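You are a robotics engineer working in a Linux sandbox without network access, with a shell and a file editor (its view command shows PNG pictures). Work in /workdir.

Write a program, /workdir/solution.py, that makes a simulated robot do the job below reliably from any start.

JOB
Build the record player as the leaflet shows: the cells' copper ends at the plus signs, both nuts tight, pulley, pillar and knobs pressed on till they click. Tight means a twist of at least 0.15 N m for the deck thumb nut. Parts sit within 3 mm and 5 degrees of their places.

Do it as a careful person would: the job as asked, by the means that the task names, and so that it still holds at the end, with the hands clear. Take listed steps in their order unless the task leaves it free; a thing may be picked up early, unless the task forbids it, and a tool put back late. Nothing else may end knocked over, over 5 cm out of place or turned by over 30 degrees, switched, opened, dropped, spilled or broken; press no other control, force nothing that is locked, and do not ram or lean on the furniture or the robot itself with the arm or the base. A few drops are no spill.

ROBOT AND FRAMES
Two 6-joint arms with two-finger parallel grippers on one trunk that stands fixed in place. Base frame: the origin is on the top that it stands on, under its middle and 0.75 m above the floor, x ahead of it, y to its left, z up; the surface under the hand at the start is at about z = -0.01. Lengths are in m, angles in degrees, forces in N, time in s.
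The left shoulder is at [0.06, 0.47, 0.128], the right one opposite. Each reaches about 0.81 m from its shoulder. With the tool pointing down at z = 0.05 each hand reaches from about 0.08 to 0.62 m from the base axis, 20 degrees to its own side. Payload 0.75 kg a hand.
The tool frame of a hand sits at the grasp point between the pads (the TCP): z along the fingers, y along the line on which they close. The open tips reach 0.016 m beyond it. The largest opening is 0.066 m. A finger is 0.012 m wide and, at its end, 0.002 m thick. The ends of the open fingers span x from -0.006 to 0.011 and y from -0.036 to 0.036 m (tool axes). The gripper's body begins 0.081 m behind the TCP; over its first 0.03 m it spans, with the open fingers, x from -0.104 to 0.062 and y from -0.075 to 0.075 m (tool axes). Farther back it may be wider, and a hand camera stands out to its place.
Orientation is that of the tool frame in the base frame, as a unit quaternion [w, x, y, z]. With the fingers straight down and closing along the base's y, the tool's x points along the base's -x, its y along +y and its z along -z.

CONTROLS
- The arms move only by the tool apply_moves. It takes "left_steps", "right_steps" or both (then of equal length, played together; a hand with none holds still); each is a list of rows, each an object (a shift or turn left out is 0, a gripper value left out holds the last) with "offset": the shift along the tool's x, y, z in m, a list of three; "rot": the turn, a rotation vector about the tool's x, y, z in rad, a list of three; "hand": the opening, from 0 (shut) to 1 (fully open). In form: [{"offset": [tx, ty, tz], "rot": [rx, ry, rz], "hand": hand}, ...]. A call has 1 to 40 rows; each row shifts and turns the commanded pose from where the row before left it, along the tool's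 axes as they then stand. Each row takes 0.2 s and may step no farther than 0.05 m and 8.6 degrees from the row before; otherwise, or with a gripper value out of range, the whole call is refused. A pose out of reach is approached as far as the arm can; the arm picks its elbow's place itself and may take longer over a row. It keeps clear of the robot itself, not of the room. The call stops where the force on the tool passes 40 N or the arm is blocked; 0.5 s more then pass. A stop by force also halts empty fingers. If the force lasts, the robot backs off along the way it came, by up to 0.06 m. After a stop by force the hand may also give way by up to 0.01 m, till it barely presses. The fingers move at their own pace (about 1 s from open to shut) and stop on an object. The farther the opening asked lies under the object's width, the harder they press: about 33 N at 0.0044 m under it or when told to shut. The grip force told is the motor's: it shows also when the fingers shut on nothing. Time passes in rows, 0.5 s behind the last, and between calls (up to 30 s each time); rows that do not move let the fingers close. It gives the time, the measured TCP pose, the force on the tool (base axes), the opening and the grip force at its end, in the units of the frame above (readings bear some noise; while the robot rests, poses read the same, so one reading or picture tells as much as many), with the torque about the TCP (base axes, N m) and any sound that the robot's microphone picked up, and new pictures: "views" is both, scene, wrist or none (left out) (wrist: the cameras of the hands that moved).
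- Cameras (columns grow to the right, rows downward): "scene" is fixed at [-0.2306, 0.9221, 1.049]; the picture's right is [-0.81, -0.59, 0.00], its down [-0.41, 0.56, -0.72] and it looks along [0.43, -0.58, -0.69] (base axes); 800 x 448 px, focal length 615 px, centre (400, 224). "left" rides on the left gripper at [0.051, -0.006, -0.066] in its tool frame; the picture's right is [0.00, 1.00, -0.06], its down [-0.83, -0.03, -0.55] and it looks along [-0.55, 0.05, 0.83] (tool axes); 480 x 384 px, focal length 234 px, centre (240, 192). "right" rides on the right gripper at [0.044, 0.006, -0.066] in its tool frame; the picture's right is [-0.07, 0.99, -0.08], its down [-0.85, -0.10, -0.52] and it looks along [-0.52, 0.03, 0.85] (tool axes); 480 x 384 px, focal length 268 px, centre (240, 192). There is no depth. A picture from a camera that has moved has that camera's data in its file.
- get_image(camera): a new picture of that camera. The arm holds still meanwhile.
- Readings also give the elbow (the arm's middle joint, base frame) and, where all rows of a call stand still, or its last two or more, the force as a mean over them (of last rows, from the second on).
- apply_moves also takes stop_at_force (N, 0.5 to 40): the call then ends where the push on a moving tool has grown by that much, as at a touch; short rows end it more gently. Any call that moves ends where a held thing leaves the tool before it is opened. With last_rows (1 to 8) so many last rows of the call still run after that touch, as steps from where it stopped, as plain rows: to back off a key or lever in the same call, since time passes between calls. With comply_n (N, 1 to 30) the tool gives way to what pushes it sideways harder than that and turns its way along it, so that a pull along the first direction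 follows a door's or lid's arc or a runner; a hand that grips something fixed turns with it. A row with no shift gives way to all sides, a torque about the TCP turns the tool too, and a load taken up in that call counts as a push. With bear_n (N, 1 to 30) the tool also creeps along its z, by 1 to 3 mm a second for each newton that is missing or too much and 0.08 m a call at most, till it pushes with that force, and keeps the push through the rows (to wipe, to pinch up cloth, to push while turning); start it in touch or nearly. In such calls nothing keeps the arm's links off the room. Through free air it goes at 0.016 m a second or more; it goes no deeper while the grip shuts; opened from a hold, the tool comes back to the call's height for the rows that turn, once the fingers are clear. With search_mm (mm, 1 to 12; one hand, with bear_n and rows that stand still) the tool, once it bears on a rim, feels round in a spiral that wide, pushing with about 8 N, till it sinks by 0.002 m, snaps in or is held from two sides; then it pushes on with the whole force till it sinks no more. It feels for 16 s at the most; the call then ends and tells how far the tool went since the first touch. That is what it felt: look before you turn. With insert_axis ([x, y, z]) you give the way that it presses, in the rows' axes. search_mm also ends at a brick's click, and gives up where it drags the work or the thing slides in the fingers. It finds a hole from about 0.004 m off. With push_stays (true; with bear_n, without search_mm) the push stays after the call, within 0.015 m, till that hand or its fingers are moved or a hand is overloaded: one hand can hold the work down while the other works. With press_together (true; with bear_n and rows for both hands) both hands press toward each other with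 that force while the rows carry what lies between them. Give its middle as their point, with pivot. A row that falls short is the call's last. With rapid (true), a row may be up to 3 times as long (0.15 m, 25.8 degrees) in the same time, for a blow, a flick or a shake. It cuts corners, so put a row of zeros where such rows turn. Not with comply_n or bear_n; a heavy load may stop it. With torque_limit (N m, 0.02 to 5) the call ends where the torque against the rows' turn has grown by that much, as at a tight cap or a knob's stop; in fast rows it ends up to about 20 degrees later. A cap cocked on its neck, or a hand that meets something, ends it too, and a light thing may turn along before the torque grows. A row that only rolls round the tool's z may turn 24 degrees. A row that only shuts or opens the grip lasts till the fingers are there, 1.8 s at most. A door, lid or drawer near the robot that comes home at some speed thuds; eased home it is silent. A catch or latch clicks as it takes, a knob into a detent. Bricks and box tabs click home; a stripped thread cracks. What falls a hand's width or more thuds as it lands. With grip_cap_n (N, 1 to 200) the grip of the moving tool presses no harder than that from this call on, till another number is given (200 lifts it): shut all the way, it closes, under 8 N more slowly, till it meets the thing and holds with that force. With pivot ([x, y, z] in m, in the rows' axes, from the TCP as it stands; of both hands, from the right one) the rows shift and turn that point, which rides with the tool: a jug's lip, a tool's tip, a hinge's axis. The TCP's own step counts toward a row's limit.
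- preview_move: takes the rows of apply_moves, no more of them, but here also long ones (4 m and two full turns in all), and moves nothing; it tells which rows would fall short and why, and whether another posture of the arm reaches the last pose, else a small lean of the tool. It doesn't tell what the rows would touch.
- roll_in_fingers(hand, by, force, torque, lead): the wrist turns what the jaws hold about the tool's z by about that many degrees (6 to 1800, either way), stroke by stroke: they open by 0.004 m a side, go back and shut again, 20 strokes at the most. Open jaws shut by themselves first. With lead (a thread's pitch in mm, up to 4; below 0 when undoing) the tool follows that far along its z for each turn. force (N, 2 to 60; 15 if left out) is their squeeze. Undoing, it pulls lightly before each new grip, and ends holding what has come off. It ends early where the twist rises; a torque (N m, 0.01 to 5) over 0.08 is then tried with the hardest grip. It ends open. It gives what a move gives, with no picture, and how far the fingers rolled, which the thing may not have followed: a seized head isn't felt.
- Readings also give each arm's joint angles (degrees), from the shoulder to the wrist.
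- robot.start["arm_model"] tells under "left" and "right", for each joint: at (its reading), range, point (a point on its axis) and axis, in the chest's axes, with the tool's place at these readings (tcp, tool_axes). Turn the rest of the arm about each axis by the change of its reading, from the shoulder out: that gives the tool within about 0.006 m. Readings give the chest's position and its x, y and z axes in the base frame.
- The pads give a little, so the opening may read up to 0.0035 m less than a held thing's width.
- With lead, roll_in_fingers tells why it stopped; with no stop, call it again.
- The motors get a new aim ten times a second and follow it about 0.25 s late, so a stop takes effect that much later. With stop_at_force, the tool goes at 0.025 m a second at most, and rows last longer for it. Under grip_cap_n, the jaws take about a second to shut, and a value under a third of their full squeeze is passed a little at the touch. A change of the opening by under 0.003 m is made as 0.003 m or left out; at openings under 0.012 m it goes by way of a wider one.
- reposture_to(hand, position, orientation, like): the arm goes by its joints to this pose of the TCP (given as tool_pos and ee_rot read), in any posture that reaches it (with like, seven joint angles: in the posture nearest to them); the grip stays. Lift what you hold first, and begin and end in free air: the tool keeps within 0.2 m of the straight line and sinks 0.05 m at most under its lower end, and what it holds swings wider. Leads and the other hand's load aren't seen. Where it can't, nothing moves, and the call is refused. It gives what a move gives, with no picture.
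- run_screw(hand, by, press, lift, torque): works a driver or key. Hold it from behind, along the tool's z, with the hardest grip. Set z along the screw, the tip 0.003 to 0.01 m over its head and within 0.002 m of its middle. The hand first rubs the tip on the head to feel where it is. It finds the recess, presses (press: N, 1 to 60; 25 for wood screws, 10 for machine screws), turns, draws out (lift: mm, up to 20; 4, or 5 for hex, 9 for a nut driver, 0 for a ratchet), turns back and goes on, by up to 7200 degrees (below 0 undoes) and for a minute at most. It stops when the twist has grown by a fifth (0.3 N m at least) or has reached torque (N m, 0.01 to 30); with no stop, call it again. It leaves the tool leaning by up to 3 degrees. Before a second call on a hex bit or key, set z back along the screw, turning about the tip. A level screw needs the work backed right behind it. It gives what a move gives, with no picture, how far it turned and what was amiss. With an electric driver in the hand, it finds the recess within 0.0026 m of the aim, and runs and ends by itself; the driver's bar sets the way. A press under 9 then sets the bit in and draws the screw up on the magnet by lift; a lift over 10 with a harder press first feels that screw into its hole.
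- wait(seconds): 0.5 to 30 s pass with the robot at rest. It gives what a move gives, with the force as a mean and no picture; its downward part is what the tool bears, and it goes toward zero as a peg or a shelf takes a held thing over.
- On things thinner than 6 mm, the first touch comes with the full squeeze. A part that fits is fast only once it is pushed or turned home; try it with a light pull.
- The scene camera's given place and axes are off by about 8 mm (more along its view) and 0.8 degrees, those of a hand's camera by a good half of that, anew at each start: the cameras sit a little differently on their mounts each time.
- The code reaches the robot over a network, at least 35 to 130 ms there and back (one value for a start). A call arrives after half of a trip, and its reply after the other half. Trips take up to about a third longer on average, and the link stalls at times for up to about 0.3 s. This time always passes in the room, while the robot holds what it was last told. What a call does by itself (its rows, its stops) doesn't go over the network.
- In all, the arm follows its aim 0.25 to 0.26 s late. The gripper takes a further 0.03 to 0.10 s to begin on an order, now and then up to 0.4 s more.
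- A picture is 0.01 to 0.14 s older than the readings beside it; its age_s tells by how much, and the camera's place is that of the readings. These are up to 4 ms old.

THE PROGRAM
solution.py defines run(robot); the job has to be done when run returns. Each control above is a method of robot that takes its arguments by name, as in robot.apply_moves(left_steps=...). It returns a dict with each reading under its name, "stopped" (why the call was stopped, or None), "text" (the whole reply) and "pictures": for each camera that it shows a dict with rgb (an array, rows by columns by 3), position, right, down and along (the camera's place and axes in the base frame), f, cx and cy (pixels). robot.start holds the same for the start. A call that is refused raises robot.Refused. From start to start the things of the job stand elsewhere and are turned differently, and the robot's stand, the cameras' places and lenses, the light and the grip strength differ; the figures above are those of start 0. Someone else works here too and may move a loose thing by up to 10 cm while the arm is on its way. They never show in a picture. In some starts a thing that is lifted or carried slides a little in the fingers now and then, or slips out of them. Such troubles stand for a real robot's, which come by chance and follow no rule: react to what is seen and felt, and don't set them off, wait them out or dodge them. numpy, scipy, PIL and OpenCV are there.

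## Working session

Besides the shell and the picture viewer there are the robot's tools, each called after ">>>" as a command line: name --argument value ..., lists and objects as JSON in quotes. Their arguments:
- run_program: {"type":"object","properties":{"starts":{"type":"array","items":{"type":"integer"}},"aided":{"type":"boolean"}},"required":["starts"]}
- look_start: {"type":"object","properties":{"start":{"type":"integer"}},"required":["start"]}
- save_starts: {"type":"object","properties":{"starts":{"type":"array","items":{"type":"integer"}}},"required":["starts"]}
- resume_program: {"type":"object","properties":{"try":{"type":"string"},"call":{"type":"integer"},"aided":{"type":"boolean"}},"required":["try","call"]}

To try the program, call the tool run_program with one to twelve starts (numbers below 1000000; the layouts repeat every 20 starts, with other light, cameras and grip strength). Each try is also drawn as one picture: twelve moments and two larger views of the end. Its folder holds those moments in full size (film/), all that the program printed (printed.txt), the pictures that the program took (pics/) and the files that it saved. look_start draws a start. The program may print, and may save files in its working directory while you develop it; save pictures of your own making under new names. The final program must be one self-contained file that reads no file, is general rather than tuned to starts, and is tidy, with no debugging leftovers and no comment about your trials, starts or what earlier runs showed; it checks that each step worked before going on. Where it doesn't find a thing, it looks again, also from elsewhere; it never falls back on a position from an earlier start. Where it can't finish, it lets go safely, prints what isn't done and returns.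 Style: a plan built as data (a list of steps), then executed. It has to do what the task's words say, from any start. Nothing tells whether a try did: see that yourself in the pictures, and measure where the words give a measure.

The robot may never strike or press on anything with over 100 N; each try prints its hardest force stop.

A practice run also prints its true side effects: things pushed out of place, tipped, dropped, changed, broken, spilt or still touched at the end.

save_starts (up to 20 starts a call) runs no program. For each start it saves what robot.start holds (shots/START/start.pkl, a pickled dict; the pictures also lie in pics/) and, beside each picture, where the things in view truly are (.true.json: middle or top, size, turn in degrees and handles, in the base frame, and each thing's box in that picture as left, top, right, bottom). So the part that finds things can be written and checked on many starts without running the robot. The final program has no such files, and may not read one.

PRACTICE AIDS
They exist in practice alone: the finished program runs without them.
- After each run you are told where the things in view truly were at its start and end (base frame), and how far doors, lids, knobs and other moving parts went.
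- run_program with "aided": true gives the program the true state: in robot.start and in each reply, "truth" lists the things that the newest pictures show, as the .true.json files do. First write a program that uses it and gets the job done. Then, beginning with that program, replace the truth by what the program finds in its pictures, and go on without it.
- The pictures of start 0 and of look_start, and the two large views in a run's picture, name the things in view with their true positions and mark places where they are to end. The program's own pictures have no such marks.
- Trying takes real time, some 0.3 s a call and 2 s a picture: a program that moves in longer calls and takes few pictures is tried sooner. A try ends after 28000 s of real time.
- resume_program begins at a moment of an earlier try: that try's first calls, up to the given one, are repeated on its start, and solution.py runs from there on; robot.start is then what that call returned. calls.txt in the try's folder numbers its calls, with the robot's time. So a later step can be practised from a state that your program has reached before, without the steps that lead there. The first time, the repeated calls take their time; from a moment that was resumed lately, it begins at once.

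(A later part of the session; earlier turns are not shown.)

>>> run_program --starts '[5,7,8,10,15,17,19,0,13,18]' --aided true

```text
start 5: the program ran to its end; ended at 2023 s after 1320 calls; force stops 0; side effects: none; picture: runs/021_start5/film.png
truly, at the start (base frame, m): record player case middle [0.439, -0.031, 0.034], turned -86.0 degrees; turntable motor middle [0.249, -0.221, 0.03], turned -89.0 degrees; small loudspeaker middle [0.219, -0.322, 0.018], turned -170.0 degrees; baby cell middle [0.147, 0.095, 0.005], turned -145.0 degrees; baby cell middle [0.256, -0.013, 0.016], turned 91.0 degrees; deck plate middle [0.374, 0.268, 0.028], turned -179.0 degrees; idler wheel middle [0.332, -0.273, 0.009], turned -89.0 degrees; turntable platter middle [0.448, -0.303, 0.016], turned -112.0 degrees; tone arm middle [0.3, -0.042, 0.013], turned -179.0 degrees; counterweight middle [0.157, -0.021, 0.001], turned -141.0 degrees; deck thumb nut middle [0.355, -0.465, -0.002], turned -82.0 degrees; deck thumb nut middle [0.546, -0.454, -0.002], turned 59.0 degrees; motor pulley middle [0.326, -0.21, 0.01], turned -89.0 degrees; tone arm pillar middle [0.333, -0.341, 0.026], turned -89.0 degrees; push-on control cap middle [0.238, -0.432, 0.012], turned 129.0 degrees; push-on control cap middle [0.375, -0.416, 0.012], turned 162.0 degrees
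truly, at the end (base frame, m): record player case middle [0.434, -0.027, 0.034], turned -84.0 degrees; turntable motor middle [0.504, -0.08, 0.039], turned -76.0 degrees; deck plate middle [0.434, -0.027, 0.065], turned -85.0 degrees; idler wheel middle [0.501, -0.057, 0.063], turned -34.0 degrees; turntable platter middle [0.436, 0.006, 0.07], turned -86.0 degrees; tone arm middle [0.458, -0.13, 0.077], turned -85.0 degrees; counterweight middle [0.519, -0.125, 0.077], turned 95.0 degrees; deck thumb nut middle [0.367, -0.153, 0.059], turned 83.0 degrees; deck thumb nut middle [0.501, 0.098, 0.059], turned 15.0 degrees; motor pulley middle [0.504, -0.08, 0.063], turned -88.0 degrees; tone arm pillar middle [0.497, -0.126, 0.064], turned -84.0 degrees; push-on control cap middle [0.364, -0.108, 0.064], turned -156.0 degrees; push-on control cap middle [0.36, -0.069, 0.064], turned -22.0 degrees

start 7: the program ran to its end; ended at 2227 s after 1147 calls; force stops 0; side effects: none; picture: runs/021_start7/film.png
truly, at the start (base frame, m): record player case middle [0.43, 0.057, 0.033], turned -79.0 degrees; turntable motor middle [0.283, -0.175, 0.028], turned -83.0 degrees; small loudspeaker middle [0.222, -0.38, 0.005], turned 105.0 degrees; baby cell middle [0.17, 0.164, 0.004], turned 2.0 degrees; baby cell middle [0.163, 0.042, 0.004], turned -7.0 degrees; deck plate middle [0.361, 0.298, 0.027], turned -175.0 degrees; idler wheel middle [0.368, -0.216, 0.008], turned -83.0 degrees; turntable platter middle [0.511, -0.194, 0.015], turned 12.0 degrees; tone arm middle [0.313, 0.003, 0.012], turned -173.0 degrees; counterweight middle [0.21, 0.111, 0.012], turned 143.0 degrees; deck thumb nut middle [0.484, -0.326, 0.009], turned 111.0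 degrees; deck thumb nut middle [0.482, -0.442, -0.002], turned -113.0 degrees; motor pulley middle [0.356, -0.156, 0.009], turned -83.0 degrees; tone arm pillar middle [0.375, -0.252, 0.022], turned 153.0 degrees; push-on control cap middle [0.26, -0.279, 0.011], turned -142.0 degrees; push-on control cap middle [0.419, -0.354, 0.011], turned -95.0 degrees
truly, at the end (base frame, m): record player case middle [0.43, 0.063, 0.033], turned -78.0 degrees; deck plate middle [0.429, 0.064, 0.062], turned -78.0 degrees; idler wheel middle [0.496, 0.043, 0.06], turned 64.0 degrees; turntable platter middle [0.427, 0.097, 0.067], turned -46.0 degrees; tone arm middle [0.464, -0.031, 0.074], turned -77.0 degrees; counterweight middle [0.567, 0.059, 0.0], turned 107.0 degrees; deck thumb nut middle [0.379, -0.064, 0.056], turned -156.0 degrees; deck thumb nut middle [0.48, 0.19, 0.056], turned 31.0 degrees; motor pulley middle [0.502, 0.021, 0.06], turned -126.0 degrees; tone arm pillar middle [0.5, -0.023, 0.061], turned -111.0 degrees; push-on control cap middle [0.363, 0.015, 0.061], turned -7.0 degrees; push-on control cap middle [0.371, -0.021, 0.061], turned -43.0 degrees

start 8: the program ran to its end; ended at 2663 s after 1337 calls; force stops 0; side effects: none; picture: runs/021_start8/film.png
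truly, at the start (base frame, m): record player case middle [0.406, -0.044, 0.04], turned -83.0 degrees; turntable motor middle [0.246, -0.261, 0.035], turned -83.0 degrees; small loudspeaker middle [0.274, -0.505, 0.011], turned 89.0 degrees; baby cell middle [0.173, 0.073, 0.021], turned -133.0 degrees; baby cell middle [0.212, -0.003, 0.022], turned 48.0 degrees; deck plate middle [0.326, 0.221, 0.033], turned -170.0 degrees; idler wheel middle [0.349, -0.286, 0.014], turned -60.0 degrees; turntable platter middle [0.479, -0.316, 0.021], turned -54.0 degrees; tone arm middle [0.277, -0.074, 0.018], turned -173.0 degrees; counterweight middle [0.134, -0.045, 0.006], turned 1.0 degrees; deck thumb nut middle [0.406, -0.446, 0.015], turned 30.0 degrees; deck thumb nut middle [0.373, -0.399, 0.015], turned 91.0 degrees; motor pulley middle [0.323, -0.242, 0.015], turned -83.0 degrees; tone arm pillar middle [0.343, -0.374, 0.032], turned -160.0 degrees; push-on control cap middle [0.489, -0.437, 0.017], turned -171.0 degrees; push-on control cap middle [0.288, -0.417, 0.017], turned 53.0 degrees
truly, at the end (base frame, m): record player case middle [0.388, -0.033, 0.04], turned -74.0 degrees; deck plate middle [0.388, -0.032, 0.071], turned -74.0 degrees; idler wheel middle [0.46, -0.05, 0.069], turned 167.0 degrees; turntable platter middle [0.383, 0.002, 0.076], turned -27.0 degrees; tone arm middle [0.43, -0.13, 0.088], turned -75.0 degrees; counterweight middle [0.134, -0.045, 0.006], turned 1.0 degrees; deck thumb nut middle [0.433, 0.105, 0.065], turned 105.0 degrees; deck thumb nut middle [0.344, -0.171, 0.065], turned 71.0 degrees; motor pulley middle [0.467, -0.074, 0.069], turned -94.0 degrees; tone arm pillar middle [0.469, -0.12, 0.07], turned -133.0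 degrees; push-on control cap middle [0.333, -0.126, 0.07], turned 105.0 degrees; push-on control cap middle [0.322, -0.088, 0.07], turned 96.0 degrees

start 10: the program ran to its end; ended at 1768 s after 1110 calls; force stops 0; side effects: none; picture: runs/021_start10/film.png
truly, at the start (base frame, m): record player case middle [0.422, 0.003, 0.036], turned -86.0 degrees; turntable motor middle [0.253, -0.208, 0.031], turned -86.0 degrees; small loudspeaker middle [0.33, -0.472, 0.007], turned -42.0 degrees; baby cell middle [0.268, 0.138, 0.018], turned 115.0 degrees; baby cell middle [0.152, 0.048, 0.006], turned 127.0 degrees; deck plate middle [0.351, 0.292, 0.03], turned -174.0 degrees; idler wheel middle [0.34, -0.255, 0.01], turned -86.0 degrees; turntable platter middle [0.461, -0.261, 0.017], turned -34.0 degrees; tone arm middle [0.292, -0.022, 0.014], turned -176.0 degrees; counterweight middle [0.212, 0.016, 0.014], turned -157.0 degrees; deck thumb nut middle [0.374, -0.399, 0.011], turned -139.0 degrees; deck thumb nut middle [0.506, -0.411, 0.011], turned -81.0 degrees; motor pulley middle [0.33, -0.192, 0.011], turned -86.0 degrees; tone arm pillar middle [0.346, -0.324, 0.028], turned 161.0 degrees; push-on control cap middle [0.438, -0.385, 0.013], turned -20.0 degrees; grey project board middle [0.365, -0.002, 0.005], turned -86.0 degrees
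truly, at the end (base frame, m): record player case middle [0.427, 0.002, 0.036], turned -88.0 degrees; turntable motor middle [0.494, -0.056, 0.041], turned -124.0 degrees; deck plate middle [0.428, 0.003, 0.067], turned -88.0 degrees; idler wheel middle [0.494, -0.032, 0.065], turned -123.0 degrees; turntable platter middle [0.431, 0.038, 0.072], turned -32.0 degrees; tone arm middle [0.447, -0.102, 0.08], turned -88.0 degrees; counterweight middle [0.509, -0.101, 0.079], turned 92.0 degrees; deck thumb nut middle [0.351, -0.12, 0.061], turned 171.0 degrees; deck thumb nut middle [0.504, 0.125, 0.061], turned 10.0 degrees; motor pulley middle [0.494, -0.056, 0.065], turned -150.0 degrees; tone arm pillar middle [0.486, -0.101, 0.066], turned 142.0 degrees; push-on control cap middle [0.35, -0.036, 0.066], turned -153.0 degrees; push-on control cap middle [0.352, -0.075, 0.066], turned 82.0 degrees

start 15: the program ran to its end; ended at 1091 s after 560 calls; force stops 0; side effects: none; picture: runs/021_start15/film.png
truly, at the start (base frame, m): record player case middle [0.433, -0.011, 0.034], turned -91.0 degrees; turntable motor middle [0.24, -0.186, 0.029], turned -89.0 degrees; small loudspeaker middle [0.228, -0.298, 0.017], turned 103.0 degrees; baby cell middle [0.298, 0.059, 0.015], turned 93.0 degrees; baby cell middle [0.247, 0.023, 0.015], turned 91.0 degrees; deck plate middle [0.371, 0.292, 0.027], turned -179.0 degrees; idler wheel middle [0.323, -0.238, 0.008], turned -89.0 degrees; turntable platter middle [0.453, -0.251, 0.015], turned -131.0 degrees; tone arm middle [0.145, 0.04, 0.003], turned -138.0 degrees; counterweight middle [0.234, -0.073, 0.012], turned -89.0 degrees; deck thumb nut middle [0.363, -0.379, 0.009],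 turned 169.0 degrees; deck thumb nut middle [0.479, -0.353, 0.009], turned -16.0 degrees; motor pulley middle [0.318, -0.175, 0.009], turned -89.0 degrees; tone arm pillar middle [0.351, -0.296, 0.014], turned -117.0 degrees; push-on control cap middle [0.158, -0.372, -0.001], turned 79.0 degrees; push-on control cap middle [0.328, -0.426, -0.001], turned 76.0 degrees
truly, at the end (base frame, m): record player case middle [0.433, -0.01, 0.034], turned -90.0 degrees; turntable motor middle [0.497, -0.071, 0.039], turned -81.0 degrees; deck plate middle [0.432, -0.01, 0.064], turned -90.0 degrees; idler wheel middle [0.324, -0.238, 0.008], turned -89.0 degrees; turntable platter middle [0.453, -0.251, 0.015], turned -131.0 degrees; tone arm middle [0.145, 0.039, 0.003], turned -138.0 degrees; counterweight middle [0.234, -0.074, 0.011], turned -89.0 degrees; deck thumb nut middle [0.352, -0.128, 0.058], turned -157.0 degrees; deck thumb nut middle [0.513, 0.107, 0.064], turned 78.0 degrees; motor pulley middle [0.318, -0.175, 0.009], turned -89.0 degrees; tone arm pillar middle [0.352, -0.295, 0.014], turned -117.0 degrees; push-on control cap middle [0.158, -0.372, -0.001], turned 79.0 degrees; push-on control cap middle [0.328, -0.426, -0.001], turned 76.0 degrees

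start 17: the program ran to its end; ended at 1542 s after 902 calls; force stops 2, the hardest at 44 N; side effects: none; picture: runs/021_start17/film.png
truly, at the start (base frame, m): record player case middle [0.417, -0.015, 0.039], turned -84.0 degrees; turntable motor middle [0.255, -0.23, 0.034], turned -84.0 degrees; small loudspeaker middle [0.329, -0.41, 0.022], turned 97.0 degrees; baby cell middle [0.178, 0.06, 0.021], turned -171.0 degrees; baby cell middle [0.17, -0.052, 0.016], turned 179.0 degrees; deck plate middle [0.334, 0.262, 0.033], turned -174.0 degrees; idler wheel middle [0.344, -0.275, 0.013], turned -84.0 degrees; turntable platter middle [0.472, -0.244, 0.02], turned 9.0 degrees; tone arm middle [0.289, -0.044, 0.017], turned -174.0 degrees; counterweight middle [0.127, -0.006, 0.005], turned 67.0 degrees; deck thumb nut middle [0.404, -0.424, 0.014], turned 104.0 degrees; deck thumb nut middle [0.45, -0.426, 0.014], turned -155.0 degrees; motor pulley middle [0.332, -0.212, 0.014], turned -84.0 degrees; tone arm pillar middle [0.324, -0.343, 0.028], turned -127.0 degrees; push-on control cap middle [0.17, -0.345, 0.004], turned -48.0 degrees; push-on control cap middle [0.555, -0.376, 0.016], turned -10.0 degrees
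truly, at the end (base frame, m): record player case middle [0.416, -0.015, 0.039], turned -83.0 degrees; turntable motor middle [0.487, -0.068, 0.044], turned -92.0 degrees; deck plate middle [0.416, -0.015, 0.07], turned -83.0 degrees; idler wheel middle [0.343, -0.275, 0.013], turned -84.0 degrees; turntable platter middle [0.472, -0.245, 0.02], turned 9.0 degrees; tone arm middle [0.289, -0.044, 0.017], turned -174.0 degrees; counterweight middle [0.127, -0.006, 0.005], turned 67.0 degrees; deck thumb nut middle [0.349, -0.143, 0.064], turned -76.0 degrees; deck thumb nut middle [0.482, 0.113, 0.064], turned 65.0 degrees; motor pulley middle [0.487, -0.067, 0.069], turned -60.0 degrees; tone arm pillar middle [0.482, -0.114, 0.069], turned -120.0 degrees; push-on control cap middle [0.17, -0.345, 0.004], turned -48.0 degrees; push-on control cap middle [0.554, -0.376, 0.016], turned -10.0 degrees

start 19: the program ran to its end; ended at 2013 s after 1191 calls; force stops 1, the hardest at 43 N; side effects: none; picture: runs/021_start19/film.png
truly, at the start (base frame, m): record player case middle [0.437, 0.02, 0.037], turned -96.0 degrees; turntable motor middle [0.245, -0.171, 0.032], turned -88.0 degrees; small loudspeaker middle [0.176, -0.363, 0.008], turned -62.0 degrees; baby cell middle [0.156, 0.102, 0.007], turned 103.0 degrees; baby cell middle [0.202, 0.031, 0.018], turned -91.0 degrees; deck plate middle [0.362, 0.317, 0.03], turned -178.0 degrees; idler wheel middle [0.499, -0.356, 0.011], turned -124.0 degrees; turntable platter middle [0.473, -0.226, 0.018], turned 74.0 degrees; tone arm middle [0.293, 0.013, 0.015], turned -178.0 degrees; counterweight middle [0.293, 0.144, 0.015], turned 82.0 degrees; deck thumb nut middle [0.36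, -0.373, 0.012], turned 36.0 degrees; deck thumb nut middle [0.532, -0.363, 0.012], turned 38.0 degrees; motor pulley middle [0.324, -0.158, 0.012], turned -88.0 degrees; tone arm pillar middle [0.345, -0.263, 0.018], turned 83.0 degrees; push-on control cap middle [0.302, -0.427, 0.002], turned 146.0 degrees; push-on control cap middle [0.501, -0.404, 0.002], turned 144.0 degrees
truly, at the end (base frame, m): record player case middle [0.417, 0.033, 0.037], turned -86.0 degrees; deck plate middle [0.417, 0.034, 0.068], turned -86.0 degrees; idler wheel middle [0.484, 0.001, 0.066], turned 119.0 degrees; turntable platter middle [0.419, 0.068, 0.073], turned 19.0 degrees; tone arm middle [0.438, -0.071, 0.081], turned -87.0 degrees; counterweight middle [0.501, -0.068, 0.08], turned -86.0 degrees; deck thumb nut middle [0.343, -0.092, 0.062], turned -24.0 degrees; deck thumb nut middle [0.49, 0.158, 0.062], turned 122.0 degrees; motor pulley middle [0.485, -0.024, 0.066], turned -104.0 degrees; tone arm pillar middle [0.478, -0.069, 0.067], turned -51.0 degrees; push-on control cap middle [0.34, -0.007, 0.067], turned -49.0 degrees; push-on control cap middle [0.343, -0.047, 0.067], turned 97.0 degrees

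start 0: the program ran to its end; ended at 1940 s after 1086 calls; force stops 2, the hardest at 41 N; side effects: none; picture: runs/021_start0/film.png
truly, at the start (base frame, m): record player case middle [0.435, 0.076, 0.033], turned -90.0 degrees; turntable motor middle [0.237, -0.114, 0.028], turned -93.0 degrees; small loudspeaker middle [0.2, -0.255, 0.016], turned -124.0 degrees; baby cell middle [0.301, 0.166, 0.014], turned -93.0 degrees; baby cell middle [0.259, 0.093, 0.014], turned 87.0 degrees; deck plate middle [0.397, 0.37, 0.026], turned 167.0 degrees; idler wheel middle [0.316, -0.173, 0.007], turned -93.0 degrees; turntable platter middle [0.448, -0.184, 0.014], turned 166.0 degrees; tone arm middle [0.151, 0.172, -0.001], turned -128.0 degrees; counterweight middle [0.222, 0.283, 0.01], turned 93.0 degrees; deck thumb nut middle [0.404, -0.327, 0.008], turned 165.0 degrees; deck thumb nut middle [0.462, -0.323, 0.008], turned 124.0 degrees; motor pulley middle [0.315, -0.109, 0.008], turned -93.0 degrees; tone arm pillar middle [0.335, -0.225, 0.013], turned -171.0 degrees; push-on control cap middle [0.246, -0.331, 0.01], turned -50.0 degrees; push-on control cap middle [0.342, -0.356, -0.002], turned -175.0 degrees
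truly, at the end (base frame, m): record player case middle [0.439, 0.078, 0.033], turned -92.0 degrees; turntable motor middle [0.501, 0.017, 0.037], turned -62.0 degrees; deck plate middle [0.439, 0.079, 0.063], turned -91.0 degrees; idler wheel middle [0.502, 0.04, 0.061], turned -85.0 degrees; turntable platter middle [0.445, 0.112, 0.068], turned -133.0 degrees; tone arm middle [0.451, -0.027, 0.076], turned -92.0 degrees; counterweight middle [0.512, -0.029, 0.075], turned -92.0 degrees; deck thumb nut middle [0.356, -0.038, 0.057], turned 155.0 degrees; motor pulley middle [0.501, 0.017, 0.061], turned -72.0 degrees; tone arm pillar middle [0.49, -0.028, 0.062], turned -91.0 degrees; push-on control cap middle [0.36, 0.046, 0.062], turned -132.0 degrees; push-on control cap middle [0.359, 0.007, 0.062], turned 135.0 degrees

start 13: the program ran to its end; ended at 4589 s after 2272 calls; force stops 1, the hardest at 40 N; side effects: none; picture: runs/021_start13/film.png
truly, at the start (base frame, m): record player case middle [0.407, -0.019, 0.042], turned -79.0 degrees; turntable motor middle [0.264, -0.248, 0.037], turned -79.0 degrees; small loudspeaker middle [0.285, -0.497, 0.013], turned 77.0 degrees; baby cell middle [0.242, 0.027, 0.024], turned -152.0 degrees; baby cell middle [0.232, -0.039, 0.024], turned 101.0 degrees; deck plate middle [0.281, 0.251, 0.036], turned -165.0 degrees; idler wheel middle [0.481, -0.37, 0.016], turned 132.0 degrees; turntable platter middle [0.483, -0.263, 0.024], turned 167.0 degrees; tone arm middle [0.147, 0.032, 0.014], turned 41.0 degrees; counterweight middle [0.128, -0.089, 0.008], turned 119.0 degrees; deck thumb nut middle [0.464, -0.431, 0.017], turned 64.0 degrees; deck thumb nut middle [0.595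, -0.381, 0.017], turned 169.0 degrees; motor pulley middle [0.339, -0.223, 0.017], turned -79.0 degrees; tone arm pillar middle [0.392, -0.334, 0.031], turned 83.0 degrees; push-on control cap middle [0.276, -0.385, 0.019], turned 27.0 degrees; push-on control cap middle [0.447, -0.396, 0.019], turned -67.0 degrees
truly, at the end (base frame, m): record player case middle [0.388, -0.019, 0.042], turned -76.0 degrees; deck plate middle [0.387, -0.019, 0.073], turned -76.0 degrees; idler wheel middle [0.459, -0.039, 0.071], turned -174.0 degrees; turntable platter middle [0.384, 0.016, 0.079], turned -178.0 degrees; tone arm middle [0.521, -0.149, 0.02], turned 159.0 degrees; deck thumb nut middle [0.338, -0.155, 0.067], turned -165.0 degrees; deck thumb nut middle [0.438, 0.116, 0.067], turned 76.0 degrees; motor pulley middle [0.466, -0.062, 0.071], turned -45.0 degrees; tone arm pillar middle [0.557, -0.119, 0.018], turned -118.0 degrees; push-on control cap middle [0.319, -0.072, 0.072], turned 121.0 degrees; push-on control cap middle [0.329, -0.11, 0.072], turned -115.0 degrees

start 18: the program ran to its end; ended at 1753 s after 991 calls; force stops 0; side effects: none; picture: runs/021_start18/film.png
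truly, at the start (base frame, m): record player case middle [0.461, -0.015, 0.038], turned 103.0 degrees; turntable motor middle [0.279, -0.212, 0.033], turned -84.0 degrees; small loudspeaker middle [0.294, -0.457, 0.013], turned -11.0 degrees; baby cell middle [0.256, 0.132, 0.019], turned -91.0 degrees; baby cell middle [0.188, -0.004, 0.014], turned 14.0 degrees; deck plate middle [0.358, 0.284, 0.031], turned -174.0 degrees; idler wheel middle [0.387, -0.224, 0.012], turned 67.0 degrees; turntable platter middle [0.507, -0.253, 0.019], turned 26.0 degrees; tone arm middle [0.313, -0.024, 0.016], turned -174.0 degrees; counterweight middle [0.179, 0.126, 0.004], turned 175.0 degrees; deck thumb nut middle [0.421, -0.358, 0.013], turned -26.0 degrees; deck thumb nut middle [0.51, -0.374, 0.013], turned 22.0 degrees; motor pulley middle [0.356, -0.193, 0.013], turned -84.0 degrees; tone arm pillar middle [0.369, -0.3, 0.026], turned 152.0 degrees; push-on control cap middle [0.217, -0.372, 0.003], turned 136.0 degrees; push-on control cap middle [0.473, -0.432, 0.005], turned -54.0 degrees
truly, at the end (base frame, m): record player case middle [0.452, -0.014, 0.038], turned 107.0 degrees; turntable motor middle [0.373, 0.025, 0.043], turned -108.0 degrees; deck plate middle [0.452, -0.014, 0.069], turned 107.0 degrees; idler wheel middle [0.379, 0.002, 0.067], turned 83.0 degrees; turntable platter middle [0.457, -0.049, 0.074], turned 54.0 degrees; tone arm middle [0.406, 0.083, 0.082], turned 108.0 degrees; counterweight middle [0.347, 0.064, 0.081], turned 108.0 degrees; deck thumb nut middle [0.494, 0.125, 0.063], turned -115.0 degrees; deck thumb nut middle [0.411, -0.153, 0.063], turned -88.0 degrees; motor pulley middle [0.373, 0.025, 0.067], turned -66.0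 degrees; tone arm pillar middle [0.369, 0.072, 0.068], turned 119.0 degrees; push-on control cap middle [0.505, 0.081, 0.068], turned -128.0 degrees; push-on control cap middle [0.517, 0.043, 0.068], turned 92.0 degrees
```

```bash
cd /workdir && python3 dev/brief.py 021
```

```text
[0] 5:T.02,T.32 | 6:!out of the left arm's reach,the held thing left the tool,!stopped in row 4 (left hand): the held thing left the tool; the comman,nut 0.58 mv8 t0#118,T.30 | 7:pill 0.36 mv0 t90#124,pickr31,put,pickr37 | 8:noclick,noclick,the force on the tool passed its limit at 41 ,noclick,the force on the tool passed its limit at 40  | 9:p3,noclick,pickl3 | 10:noclick,!out of the right arm's reach,pickl4 | 12:put | 13:put,tone 0.45 mv4 t0#191,!the tone arm is not where it was,pickl37 | 14:p3,pickr24,END 1086 t 1940.1 cpu 208
[5] 1:FAIL motor 0.01#44,seek True [-2.2 -53.8 -0.3]#48 | 4:deck 0.25 mv1 t0#82 | 5:T.32 | 6:p5,T.06,T.06,T.03,T.13,T.29,deck 0.75 mv4 t0#124 | 8:NOTIN,NOTIN,p8,noclick,!out of the right arm's reach,pull 0.58 mv5 t0#140,pickr22,NOTIN,p3 | 14:END 1320 t 2022.9 cpu 160
[7] 4:deck 0.30 mv1 t0#76 | 5:T.28 | 6:T.04,the held thing left the tool,!stopped in row 30 (left hand): the held thing left the tool; the comma,nut 0.68 mv8 t0#117,T.26 | 7:FAIL pillar 0.10#123,!out of the right arm's reach,FAIL pillar 0.08#130,seek True [-67.3 2.6 -8.1]#134,pill 0.35 mv0 t90#136,pickr37 | 13:p8,tone 0.34 mv5 t90#175,pickl31,put,pickr20,put,pickr21,p4,tone 0.59 mv113 t0#188,!the tone arm is not where it was,tone 0.53 mv114 t0#193 | 14:p4,coun 0.31 mv4 t90#200,!the fingers missed the counterweight,coun 0.32 mv3 t90#205,!the counterweight is not where it was,coun 0.35 mv2 t90#210,!no hand can take the counterweight as needed,!no hand can take the counterweight as needed,coun 0.32 mv0 t90#218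,!no hand can take the counterweight as needed,coun 0.34 mv1 t90#222,!no hand can take the counterweight as needed,coun 0.32 mv1 t95#226,!no hand can take the counterweight as needed,coun 0.37 mv0 t90#230,!no hand can take the counterweight as needed,coun 0.37 mv0 t90#234,!no hand can take the counterweight as needed,coun 0.33 mv0 t90#238,!no hand can take the counterweight as needed,c
[8] 5:T.05,T.17,T.27 | 6:T.04,the held thing left the tool,!stopped in row 29 (left hand): the held thing left the tool; the comma,deck 0.73 mv4 t0#119,nut 0.66 mv9 t0#121,the held thing left the tool,!stopped in row 22 (left hand): the held thing left the tool; the comma,deck 0.74 mv6 t0#125,nut 0.55 mv14 t0#127,T.00,the held thing left the tool,!stopped in row 21 (left hand): the held thing left the tool; the comma,deck 0.72 mv4 t0#132,nut 0.52 mv12 t0#134,the held thing left the tool,!stopped in row 23 (left hand): the held thing left the tool; the comma,deck 0.74 mv6 t0#138,nut 0.56 mv13 t0#140,the held thing left the tool,!stopped in row 21 (left hand): the held thing left the tool; the comma,deck 0.75 mv5 t0#144,nut 0.47 mv11 t0#146,T.00,T.26 | 8:noclick | 9:noclick | 13:tone 0.31 mv3 t7#198,!the tone arm is not where it was,FAIL tone 0.26#203,seek arm False [0.0 0.0 0.0]#207,seek arm False [0.0 0.0 0.0]#243,!the tone arm is lost,tone 0.39 mv121 t12#247,!the tone arm is not where it was,tone 0.38 mv111 t0#252,!the tone arm is not where it was,FAIL tone 0.24#257,seek arm False [0.0 
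[10] 5:T.04,T.02,T.26 | 6:T.05,T.05,T.05,the held thing left the tool,!stopped in row 21 (left hand): the held thing left the tool; the comma,deck 0.72 mv6 t0#116,nut 0.65 mv11 t0#118,T.26 | 7:NOTIN,p7 | 8:FAIL pulley 0.00#130,seek True [-59.8 -53.3 0.2]#134,p7 | 9:!out of the right arm's reach,pickr38 | 14:END 1110 t 1768.0 cpu 164
[13] 0:heard: thud,the held thing left the tool,!stopped in row 11 (right hand): the held thing left the tool; the comm,FAIL speaker 0.13#42,seek True [-36.0 -77.1 1.2]#46,pickr0 | 5:the held thing left the tool,!stopped in row 33 (right hand): the held thing left the tool; the comm,deck 0.80 mv6 t0#104,nut 0.69 mv14 t0#106,T.10,T.32 | 6:p3,T.04,T.03,T.04,the held thing left the tool,!stopped in row 17 (left hand): the held thing left the tool; the comma,deck 0.64 mv5 t0#134,nut 0.49 mv9 t0#136,the held thing left the tool,!stopped in row 16 (left hand): the held thing left the tool; the comma,nut 0.43 mv6 t0#142,the held thing left the tool,!stopped in row 17 (left hand): the held thing left the tool; the comma,nut 0.42 mv9 t0#148,T.27 | 8:noclick,the force on the tool passed its limit at 40 ,noclick | 13:tone 0.64 mv89 t0#194,!the tone arm is not where it was,tone 0.30 mv86 t0#199,!the tone arm is not where it was,!the tone arm is not where it was,!the tone arm is not where it was,!the tone arm is not where it was,!the tone arm is not where it was,!the tone arm is not where it was,!the 
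[15] 4:deck 0.17 mv1 t0#76 | 5:T.28 | 6:!the nut is not where it was,!the nut is not where it was,!the nut is not where it was,!the nut is not where it was,!the nut is not where it was,!the nut is not where it was,!the nut is not where it was,!the nut is not where it was,!the nut is not where it was,!the nut is not where it was,!the nut is not where it was,!the nut is not where it was,!the nut would not go home. Not done: second nut tight; pillar pressed ,END 560 t 1090.8 cpu 143
[17] 1:the held thing left the tool,!stopped in row 6 (right hand): the held thing left the tool; the comma,moto 0.49 mv12 t0#49,pickr8 | 3:cell 0.77 mv2 t109#66 | 5:T.31 | 6:T.06,T.33 | 8:noclick,the force on the tool passed its limit at 44 ,noclick,noclick,noclick,noclick,the force on the tool passed its limit at 40 ,noclick,noclick,noclick,noclick,noclick,noclick,noclick,noclick,noclick,!the pulley would not go home. Not done: pulley pressed on; first knob ,END 902 t 1541.7 cpu 152
[18] 0:spea 0.58 mv1 t57#37,put | 2:cell 0.77 mv0 t72#55 | 3:put | 4:pickl45 | 5:the held thing left the tool,!stopped in row 19 (left hand): the held thing left the tool; the comma,deck 0.73 mv7 t0#105,nut 0.64 mv11 t4#107,T.27 | 6:T.29 | 9:knob 0.36 mv0 t90#142,put,pickl45 | 10:knob 0.36 mv1 t0#153,put | 11:NOTIN,p5 | 14:put,p3,END 991 t 1752.9 cpu 192
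[19] 5:p3,T.34 | 6:T.05,T.08,T.04,T.06,T.04,T.03,T.04,the held thing left the tool,!stopped in row 31 (left hand): the held thing left the tool; the comma,FAIL deck 0.19#120,seek True [-12.2 9.3 -0.2]#124,nut 0.71 mv22 t0#128,the held thing left the tool,!stopped in row 20 (left hand): the held thing left the tool; the comma,deck 0.64 mv5 t0#132,nut 0.64 mv11 t0#134,the held thing left the tool,!stopped in row 40 (left hand): the held thing left the tool; the comma,the held thing left the tool,!stopped in row 18 (left hand): the held thing left the tool; the comma,nut 0.43 mv5 t0#146,T.28 | 7:pill 0.39 mv2 t83#152,pickr38,p3 | 8:NOTIN,noclick,pull 0.78 mv4 t0#163,noclick,the force on the tool passed its limit at 43  | 14:put,END 1191 t 2012.8 cpu 187
```

```bash
cd /workdir && wc -l src/* && cat src/80_steps.py
```

```text
    94 src/00_head.py
   186 src/10_shape.py
   171 src/20_kit.py
   150 src/30_vision.py
   314 src/40_arm.py
   152 src/50_calibrate.py
   213 src/55_find.py
   194 src/58_scene.py
   188 src/60_plan.py
   162 src/70_handle.py
   328 src/80_steps.py
  2152 total
# ---------------------------------------------------------------------------
# The plan, and how its steps are carried out
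# ---------------------------------------------------------------------------

@dataclass(frozen=True, eq=False)
class Joint:
    """How a part goes into its seat."""
    touch: float        # the push with which it is felt in (N)
    push: float         # the push with which it is seated (N)
    beyond: float       # how far past a contact the hand may aim


LOOSE, THREAD = Joint(TOUCH, TOUCH, 4 * MM), Joint(TOUCH, TOUCH, 4 * MM)
SNUG, CLICK = Joint(TOUCH, 2 * TOUCH, 1.5 * MM), Joint(TOUCH, FIRM, 4 * MM)
SIDEWAYS = Joint(0, 0, 1.5 * MM)


@dataclass(frozen=True)
class Step:
    what: str
    kind: Kind
    base: Kind                  # what it goes on
    seat: tuple                 # where its origin ends, in the base's frame (mm)
    depth: float                # how far it goes from its first touch to its seat (mm)
    entry: float                # how far it must sink under a light touch to count as having found its way in
    fit: Joint
    axis: tuple = (0, 0, 1)     # the part's z in the base's frame
    out: tuple = (0, 0, 1)      # the side from which it comes


PLAN = [
    Step("speaker in its ring", SPEAKER, CASE, (*SPEAKER_AXIS, FLOOR), 6, 3, LOOSE),
    Step("motor in its ring", MOTOR, CASE, (*MOTOR_AXIS, FLOOR), 8, 4.5, LOOSE),
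    Step("first cell, copper end at the plus sign", CELL, CASE, (*HOLDERS[0], 22.3), 11, 0, SNUG, (1, 0, 0)),
    Step("second cell, copper end at the plus sign", CELL, CASE, (*HOLDERS[1], 22.3), 11, 0, SNUG, (1, 0, 0)),
    Step("deck over the studs", DECK, CASE, (0, 0, DECK_TOP), 16.5, 11, LOOSE),
    Step("first nut tight", NUT, DECK, (*STUDS[0], 0), 12.2, 4.5, THREAD),
    Step("second nut tight", NUT, DECK, (*STUDS[1], 0), 12.2, 4.5, THREAD),
    Step("pillar pressed in", PILLAR, DECK, (*PILLAR_AXIS, -10), 10, 3, CLICK),
    Step("pulley pressed on", PULLEY, MOTOR, (0, 0, 44), 9, 3, CLICK),
    Step("first knob pressed on", KNOB, DECK, (*KNOB_SHAFTS[0], 3), 9, 3, CLICK),
    Step("second knob pressed on", KNOB, DECK, (*KNOB_SHAFTS[1], 3), 9, 3, CLICK),
    Step("idler on its pin", IDLER, DECK, (*IDLER_AXIS, 5), 9.5, 5, LOOSE),
    Step("platter on its boss", PLATTER, DECK, (*PLATTER_AXIS, 5.4), 10, 6, LOOSE),
    Step("tone arm on the pillar and in its rest", TONE_ARM, DECK, (*PILLAR_AXIS, 16.2), 14, 4.5, LOOSE,
         (0, -0.02, 1)),
    Step("counterweight on the tone arm", WEIGHT, TONE_ARM, (0, 16, TUBE_HEIGHT), 18.4, 8, SIDEWAYS,
         (0, 1, 0), (0, 1, 0)),
]

PITCH = 1.0 * MM        # of the studs' thread
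TIGHT = 0.15            # N m
IDLE_TWIST = 0.12       # what the wrist's own friction adds to a twist, till it is measured


def rolled(tool, roll):
    """The tool turned about the line from the wrist to the point between the pads."""
    return tool @ turned(np.eye(4), turn(unit(BETWEEN_PADS + WRIST_TO_TCP * EZ) * roll), BETWEEN_PADS)


class Builder(Handler):

    def __init__(self, robot):
        super().__init__(robot)
        self.done = {}      # each part that is home, and its step

    def find_kit(self, plan):
        views = self.survey()
        self.scene = Scene(self.arms, views)
        self.scene.discover([step.kind for step in plan if step.kind is not DECK] + [STAND], views)

    def base(self, step):
        return next(part for part in self.scene.built if part.kind is step.base)

    def way_out(self, step):
        return self.base(step).pose[:3, :3] @ step.out

    def seats(self, step, part):
        """The poses at which the part may end."""
        seat = self.base(step).pose @ pose(np.multiply(step.seat, self.scene.unit), swing(EZ, step.axis))
        return [seat, upside_down(part.shape, seat)] if step.kind.two_way else [seat]

    def way_left(self, step, part, where):
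        return apply(where - self.seats(step, part)[0], part.shape.middle) @ self.way_out(step)

    def near_seat(self, step, part):
        """Poses on the way into the seat, if the part is thought to be about there."""
        poses = [shifted(self.seats(step, part)[0], rise * MM * self.way_out(step))
                 for rise in np.arange(0, step.depth, 3.5)]
        return poses if norm(apply(poses[0], part.shape.middle) - part.middle) < 0.04 else []

    def rise(self, step, part):
        """How far the part stands out of its seat; None unless it is squarely on its way in."""
        seat, out = max(self.seats(step, part), key=lambda seat: seat[:3, 2] @ part.pose[:3, 2]), self.way_out(step)
        if part.kind.is_round:
            seat = pose(seat[:3, 3], swing(part.pose[:3, 2], seat[:3, 2]) @ part.pose[:3, :3])
        offsets = apply(part.pose - seat, part.shape.edges[:, :3])
        along = offsets @ out
        square = norm(offsets - np.outer(along, out)).max() < 5 * MM and np.ptp(along) < 5 * MM
        return along.mean() if square and -4 * MM < along.mean() < (step.depth - 1) * self.scene.unit else None

    def choose(self, step):
        scene = self.scene
        loose = [part for part in scene.parts if part.kind is step.kind and part not in scene.built]
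        loose = loose or scene.discover([step.kind], self.survey())
        if not loose:
            raise Trouble(f"no {step.kind.name} was found")
        return min(loose, key=lambda part: norm(part.middle - self.seats(step, part)[0][:3, 3]))

    def carry_out(self, step):
        """Look at the part and do what it needs next, till it is seen or felt to be home."""
        scene, part = self.scene, self.choose(step)
        finish = {SNUG: self.tamp, CLICK: self.tamp, THREAD: self.screw_down}.get(step.fit, self.push_home)
        for _ in range(14):
            try:
                self.inspect(part, lambda: self.near_seat(step, part))
                rise = self.rise(step, part)
                if rise is None:
                    home = self.bring(step, part)
                else:
                    home = step.fit not in (CLICK, THREAD) and rise < 1.8 * MM or finish(step, part)
                if home:
                    part.pose = self.seats(step, part)[0]
                    scene.built.append(part)
                    self.done[part] = step
                    return
            except Trouble as trouble:
                print(f"{step.what}: {trouble}; looking again")
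                self.free_hands()
                self.inspect(scene.plate)
        raise Trouble(f"the {step.kind.name} would not go home")

    def mend(self):
        """Press home again whatever was heard to pop loose."""
        clicked = [part for part, step in self.done.items() if step.fit is CLICK]
        places = [arm.pops.pop() for arm in self.arms for _ in list(arm.pops)]
        for part in {min(clicked, key=lambda part: norm(part.middle - place)) for place in places if clicked}:
            self.inspect(self.scene.plate)
            if not any(self.tamp(self.done[part], part) for _ in range(2)):
                print(f"The {part.kind.name} was pressed again, but did not click.")

    def bring(self, step, part):
        """Take the part one leg of its way: to its seat, or to a place for a new grip. Tells whether it clicked."""
        scene, leave = self.scene, (step.depth + 3) * MM * self.way_out(step)
        easy_lean = (10 if step.fit is THREAD else 25) * DEG
        costs = np.min([[grip_costs(scene, arm, part, seat, leave, easy_lean) for arm in self.arms]
                        for seat in self.seats(step, part)], 0)
        costs[:, [hold.spare for hold in part.kind.holds]] = np.inf
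        arm, hold, grip, rest = route(scene, self.arms, part, costs)
        self.pick(arm, part, hold, grip)
        if rest is not None:
            return self.put_down(arm, rest)
        self.insert(arm, step, self.best_turn(arm, self.seats(step, part), leave, easy_lean))
        return self.press(arm, step)

    def insert(self, arm, step, seat):
        """Bring the held part before its seat, line it up by sight and feel it in."""
        scene, base, out = self.scene, self.base(step), self.way_out(step)
        seat = inverse(base.pose) @ shifted(seat, step.depth * scene.unit * out)

        def mouth(gap=0.0):
            return shifted(base.pose @ seat @ inverse(arm.grip), gap * out)

        self.travel(arm, shifted(mouth(5 * MM), 0.03 * EZ))
        for spread in (None, 1.0 * MM, 1.4 * MM, 2.0 * MM):
            view = arm.picture()
            self.check_grip(arm, view)
            if not scene.sight(scene.plate, [view]) and step.kind not in (DECK, PLATTER) and not spread:
                raise Trouble("the case is not where it was")
            if base is not scene.plate:
                scene.sight(base, [view])
            if spread:
                arm.slide(mouth(3 * MM), pace=0.4)
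                if self.feel_in(arm, mouth(), step, spread):
                    return
            arm.slide(mouth(7 * MM), pace=0.4, rest=1)
        raise Trouble(f"the {step.kind.name} did not find its seat")

    def feel_in(self, arm, mouth, step, spread):
        """Try the likeliest places round the mouth; tells whether the part sank in."""
        way = -self.way_out(step)
        across = swing(EZ, way)[:, :2]
        spots = np.array(list(itertools.product(np.arange(-20, 21) * 0.25 * MM, repeat=2)))
        chance, drift = np.exp(-0.5 * (norm(spots) / spread) ** 2), np.zeros(2)
        for _ in range(8):
            spot = spots[chance.argmax()]
            line = shifted(mouth, across @ (spot - drift))
            arm.settle(shifted(line, -2.5 * MM * way), 2 * MM)
            arm.creep(line)
            landed = (arm.tool - mouth)[:3, 3] @ across
            arm.creep(shifted(line, step.fit.beyond * way))
            if arm.advance(shifted(mouth, step.entry * MM * way), way, step.fit.touch) <= 0:
                return True
            drift = np.clip(drift + 0.3 * (landed - spot), -1.5 * MM, 1.5 * MM)
            for tried in (landed, (arm.tool - mouth)[:3, 3] @ across):
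                chance *= 1 - 0.6 * np.exp(-2 * (norm(spots - tried) / spread) ** 2)
        return False

    def bear_on(self, arm, goal, way, limit):
        """Push that way, as far as the goal or as hard as the limit; tells whether it clicked."""
        heard = arm.clicks
        with suppress(Resisted):
            arm.advance(goal, way, limit)
        return arm.clicks > heard

    def press(self, arm, step):
        """Push the held part home and let go; tells whether a part that should click did."""
        way, left = -self.way_out(step), self.way_left(step, arm.held, arm.tool @ arm.grip)
        clicked = self.bear_on(arm, shifted(arm.tool, (left + step.fit.beyond) * way), way, step.fit.push)
        self.let_go(arm)
        return clicked and step.fit is CLICK

    def grip_in_place(self, part, easy_lean):
        return cheapest_grip(self.arms, part, [grip_costs(self.scene, arm, part, part.pose, easy_lean=easy_lean * DEG)
                                               for arm in self.arms])

    def push_home(self, step, part):
        arm, hold, grip = self.grip_in_place(part, 25)
        self.pick(arm, part, hold, grip)
        return self.press(arm, step)

    def tamp(self, step, part):
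        """Press on the part with the shut fingertips, crosswise if it lies; tells whether it clicked as it should."""
        def touching(rotation, gap=0.0):
            return pose(part.middle + (top + gap) * EZ - rotation @ (PAD_MIDDLE, 0, FINGERTIP), rotation)

        scene, heights = self.scene, np.arange(0, 40, 0.25) * MM
        top = max(heights[thing.distance(part.middle + np.outer(heights, EZ)) < 0].max(initial=0)
                  for thing in [part] + scene.built)
        rotations = leaning(SPINS, PITCHES[abs(PITCHES) < 40 * DEG, None]).reshape(-1, 3, 3)
        tools = np.array([touching(rotation, 3 * MM) for rotation in rotations])
        costs = [tool_costs(scene, arm, tools, 0, scene.all_but(part), HOVER * EZ, 8 * DEG)
                 + 20 * (rotations[:, :, 0] @ part.pose[:3, 2]) ** 2 for arm in self.arms]
        hand, index = cheapest(costs, f"no hand can press on the {part.kind.name}")
        arm, rotation = self.arms[hand], rotations[index]
        self.travel(arm, touching(rotation, 15 * MM), opening=0.045)
        if part in scene.built:
            scene.sight(scene.plate, [arm.picture()])
        else:
            self.follow_up(arm, part)
        arm.shut_on(0)
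        arm.slide(touching(rotation, 5 * MM), pace=0.4)
        arm.settle(touching(rotation, 2.5 * MM), np.multiply((1, 1, 3), MM))
        goal = touching(rotation, -self.way_left(step, part, part.pose) - step.fit.beyond)
        clicked = self.bear_on(arm, goal, -EZ, HARD if step.fit is CLICK else FIRM)
        arm.slide(shifted(arm.tool, HOVER * EZ), pace=0.4)
        return clicked and step.fit is CLICK

    def stroke(self, arm, centre):
        """Tool poses of the longest free clockwise turn with this point between the pads."""
        wrist, pads = apply(arm.tool, -WRIST_TO_TCP * EZ), apply(arm.tool, BETWEEN_PADS)
        tool = shifted(turned(arm.tool, swing(pads - wrist, centre - wrist), pads), centre - pads)
        rolls = np.radians(np.arange(-160, 161, 20)) - arm.joints[5]
        tools = np.array([rolled(tool, roll) for roll in rolls])
        gaps = self.scene.clearance(tools, hand_spheres(arm, FULL_OPENING), []).min(1)
        nearest = abs(rolls).argmin()
        spans = ndimage.label(gaps >= min(gaps[nearest], 5 * MM))[0]
        return tools[spans == spans[nearest]]

    def take_nut(self, arm, nut, width):
        """Turn the open hand back and grip the nut; returns the tool poses of the next stroke."""
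        path = arm.joints_for(self.stroke(arm, nut.middle + 2 * MM * EZ))
        arm.follow(path[path[:, 5] < max(arm.joints[5], path[0, 5] + DEG)][::-1], rapid=True, rest=1)
        self.follow_up(arm, nut, 0.2)
        tools = self.stroke(arm, nut.middle + MM * EZ)
        arm.settle(tools[0], 1.5 * MM)
        if not arm.shut_on(width):
            raise Trouble("the fingers missed the nut")
        return tools

    def screw_down(self, step, nut):
        """Run the nut down stroke by stroke, and tighten it; tells whether it is tight."""
        arm, hold, grip = self.grip_in_place(nut, 4)
        self.hover(arm, nut, hold, grip)
        arm.slide(shifted(nut.pose @ grip, 2 * MM * EZ), pace=0.4)
        width, idle_twists, twist, wanted = hold.width * self.scene.unit, [IDLE_TWIST], 0.0, 1.6 * TIGHT
        for _ in range(14):
            tools = self.take_nut(arm, nut, width)
            left, start = max(self.way_left(step, nut, nut.pose), 0), arm.joints[5]
            tools[:, 2, 3] -= np.linspace(0, min(left, PITCH * len(tools) / 18), len(tools))
            if twist < TIGHT / 2 and self.runs_free(arm, tools, left, np.median(idle_twists)):
                idle_twists.append(arm.twist)
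            else:
                twist = self.tighten(arm, nut, np.median(idle_twists))
                wanted = max(wanted - 0.15 * TIGHT * (twist > TIGHT / 2), 1.1 * TIGHT)
            nut.pose = shifted(nut.pose, -min(PITCH * (arm.joints[5] - start) / (2 * np.pi), left) * EZ)
            arm.creep(arm.tool)
            arm.fingers(width + PLAY)
            if twist > wanted:
                break
        arm.slide(shifted(arm.tool, HOVER * EZ), pace=0.4)
        self.inspect(self.scene.plate)
        return twist > wanted and self.way_left(step, nut, nut.pose) < 2.5 * MM

    def runs_free(self, arm, tools, left, idle_twist):
        """Make a stroke, slowly if the nut is nearly down; tells whether nothing resisted."""
        try:
            arm.follow(arm.joints_for(tools), rapid=bool(left > 1.3 * MM), torque_limit=0.06)
        except Resisted:
            return False
        return arm.twist < idle_twist + TIGHT / 2

    def tighten(self, arm, nut, idle_twist):
        """Turn on in small steps, as long as the pads stay on the nut; returns the twist that it took."""
        twists = [0.0, 0.0]
        while len(twists) < 20 and np.mean(sorted(twists)[-2:]) < 1.7 * TIGHT and arm.aim[5] < JOINT_HIGH[5] - 3 * DEG:
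            arm.send([arm.chain.joints(rolled(arm.chain.tool(arm.aim), 2.5 * DEG))])
            twists.append(arm.twist - idle_twist)
            if abs(apply(inverse(arm.tool), nut.middle)[0] - PAD_MIDDLE) > 0.6 * PAD_HALF:
                break
        return np.mean(sorted(twists)[-2:])


def run(robot):
    builder, left = Builder(robot), list(PLAN)
    try:
        builder.find_kit(PLAN)
        while left:
            builder.carry_out(left[0])
            builder.mend()
            print("Done:", left.pop(0).what)
    except Trouble as trouble:
        print(f"Gave up: {trouble}. Not done:", "; ".join(step.what for step in left))
    with suppress(Trouble):
        builder.free_hands()
    for arm in builder.arms:
        with suppress(Trouble):
            builder.park(arm)
```

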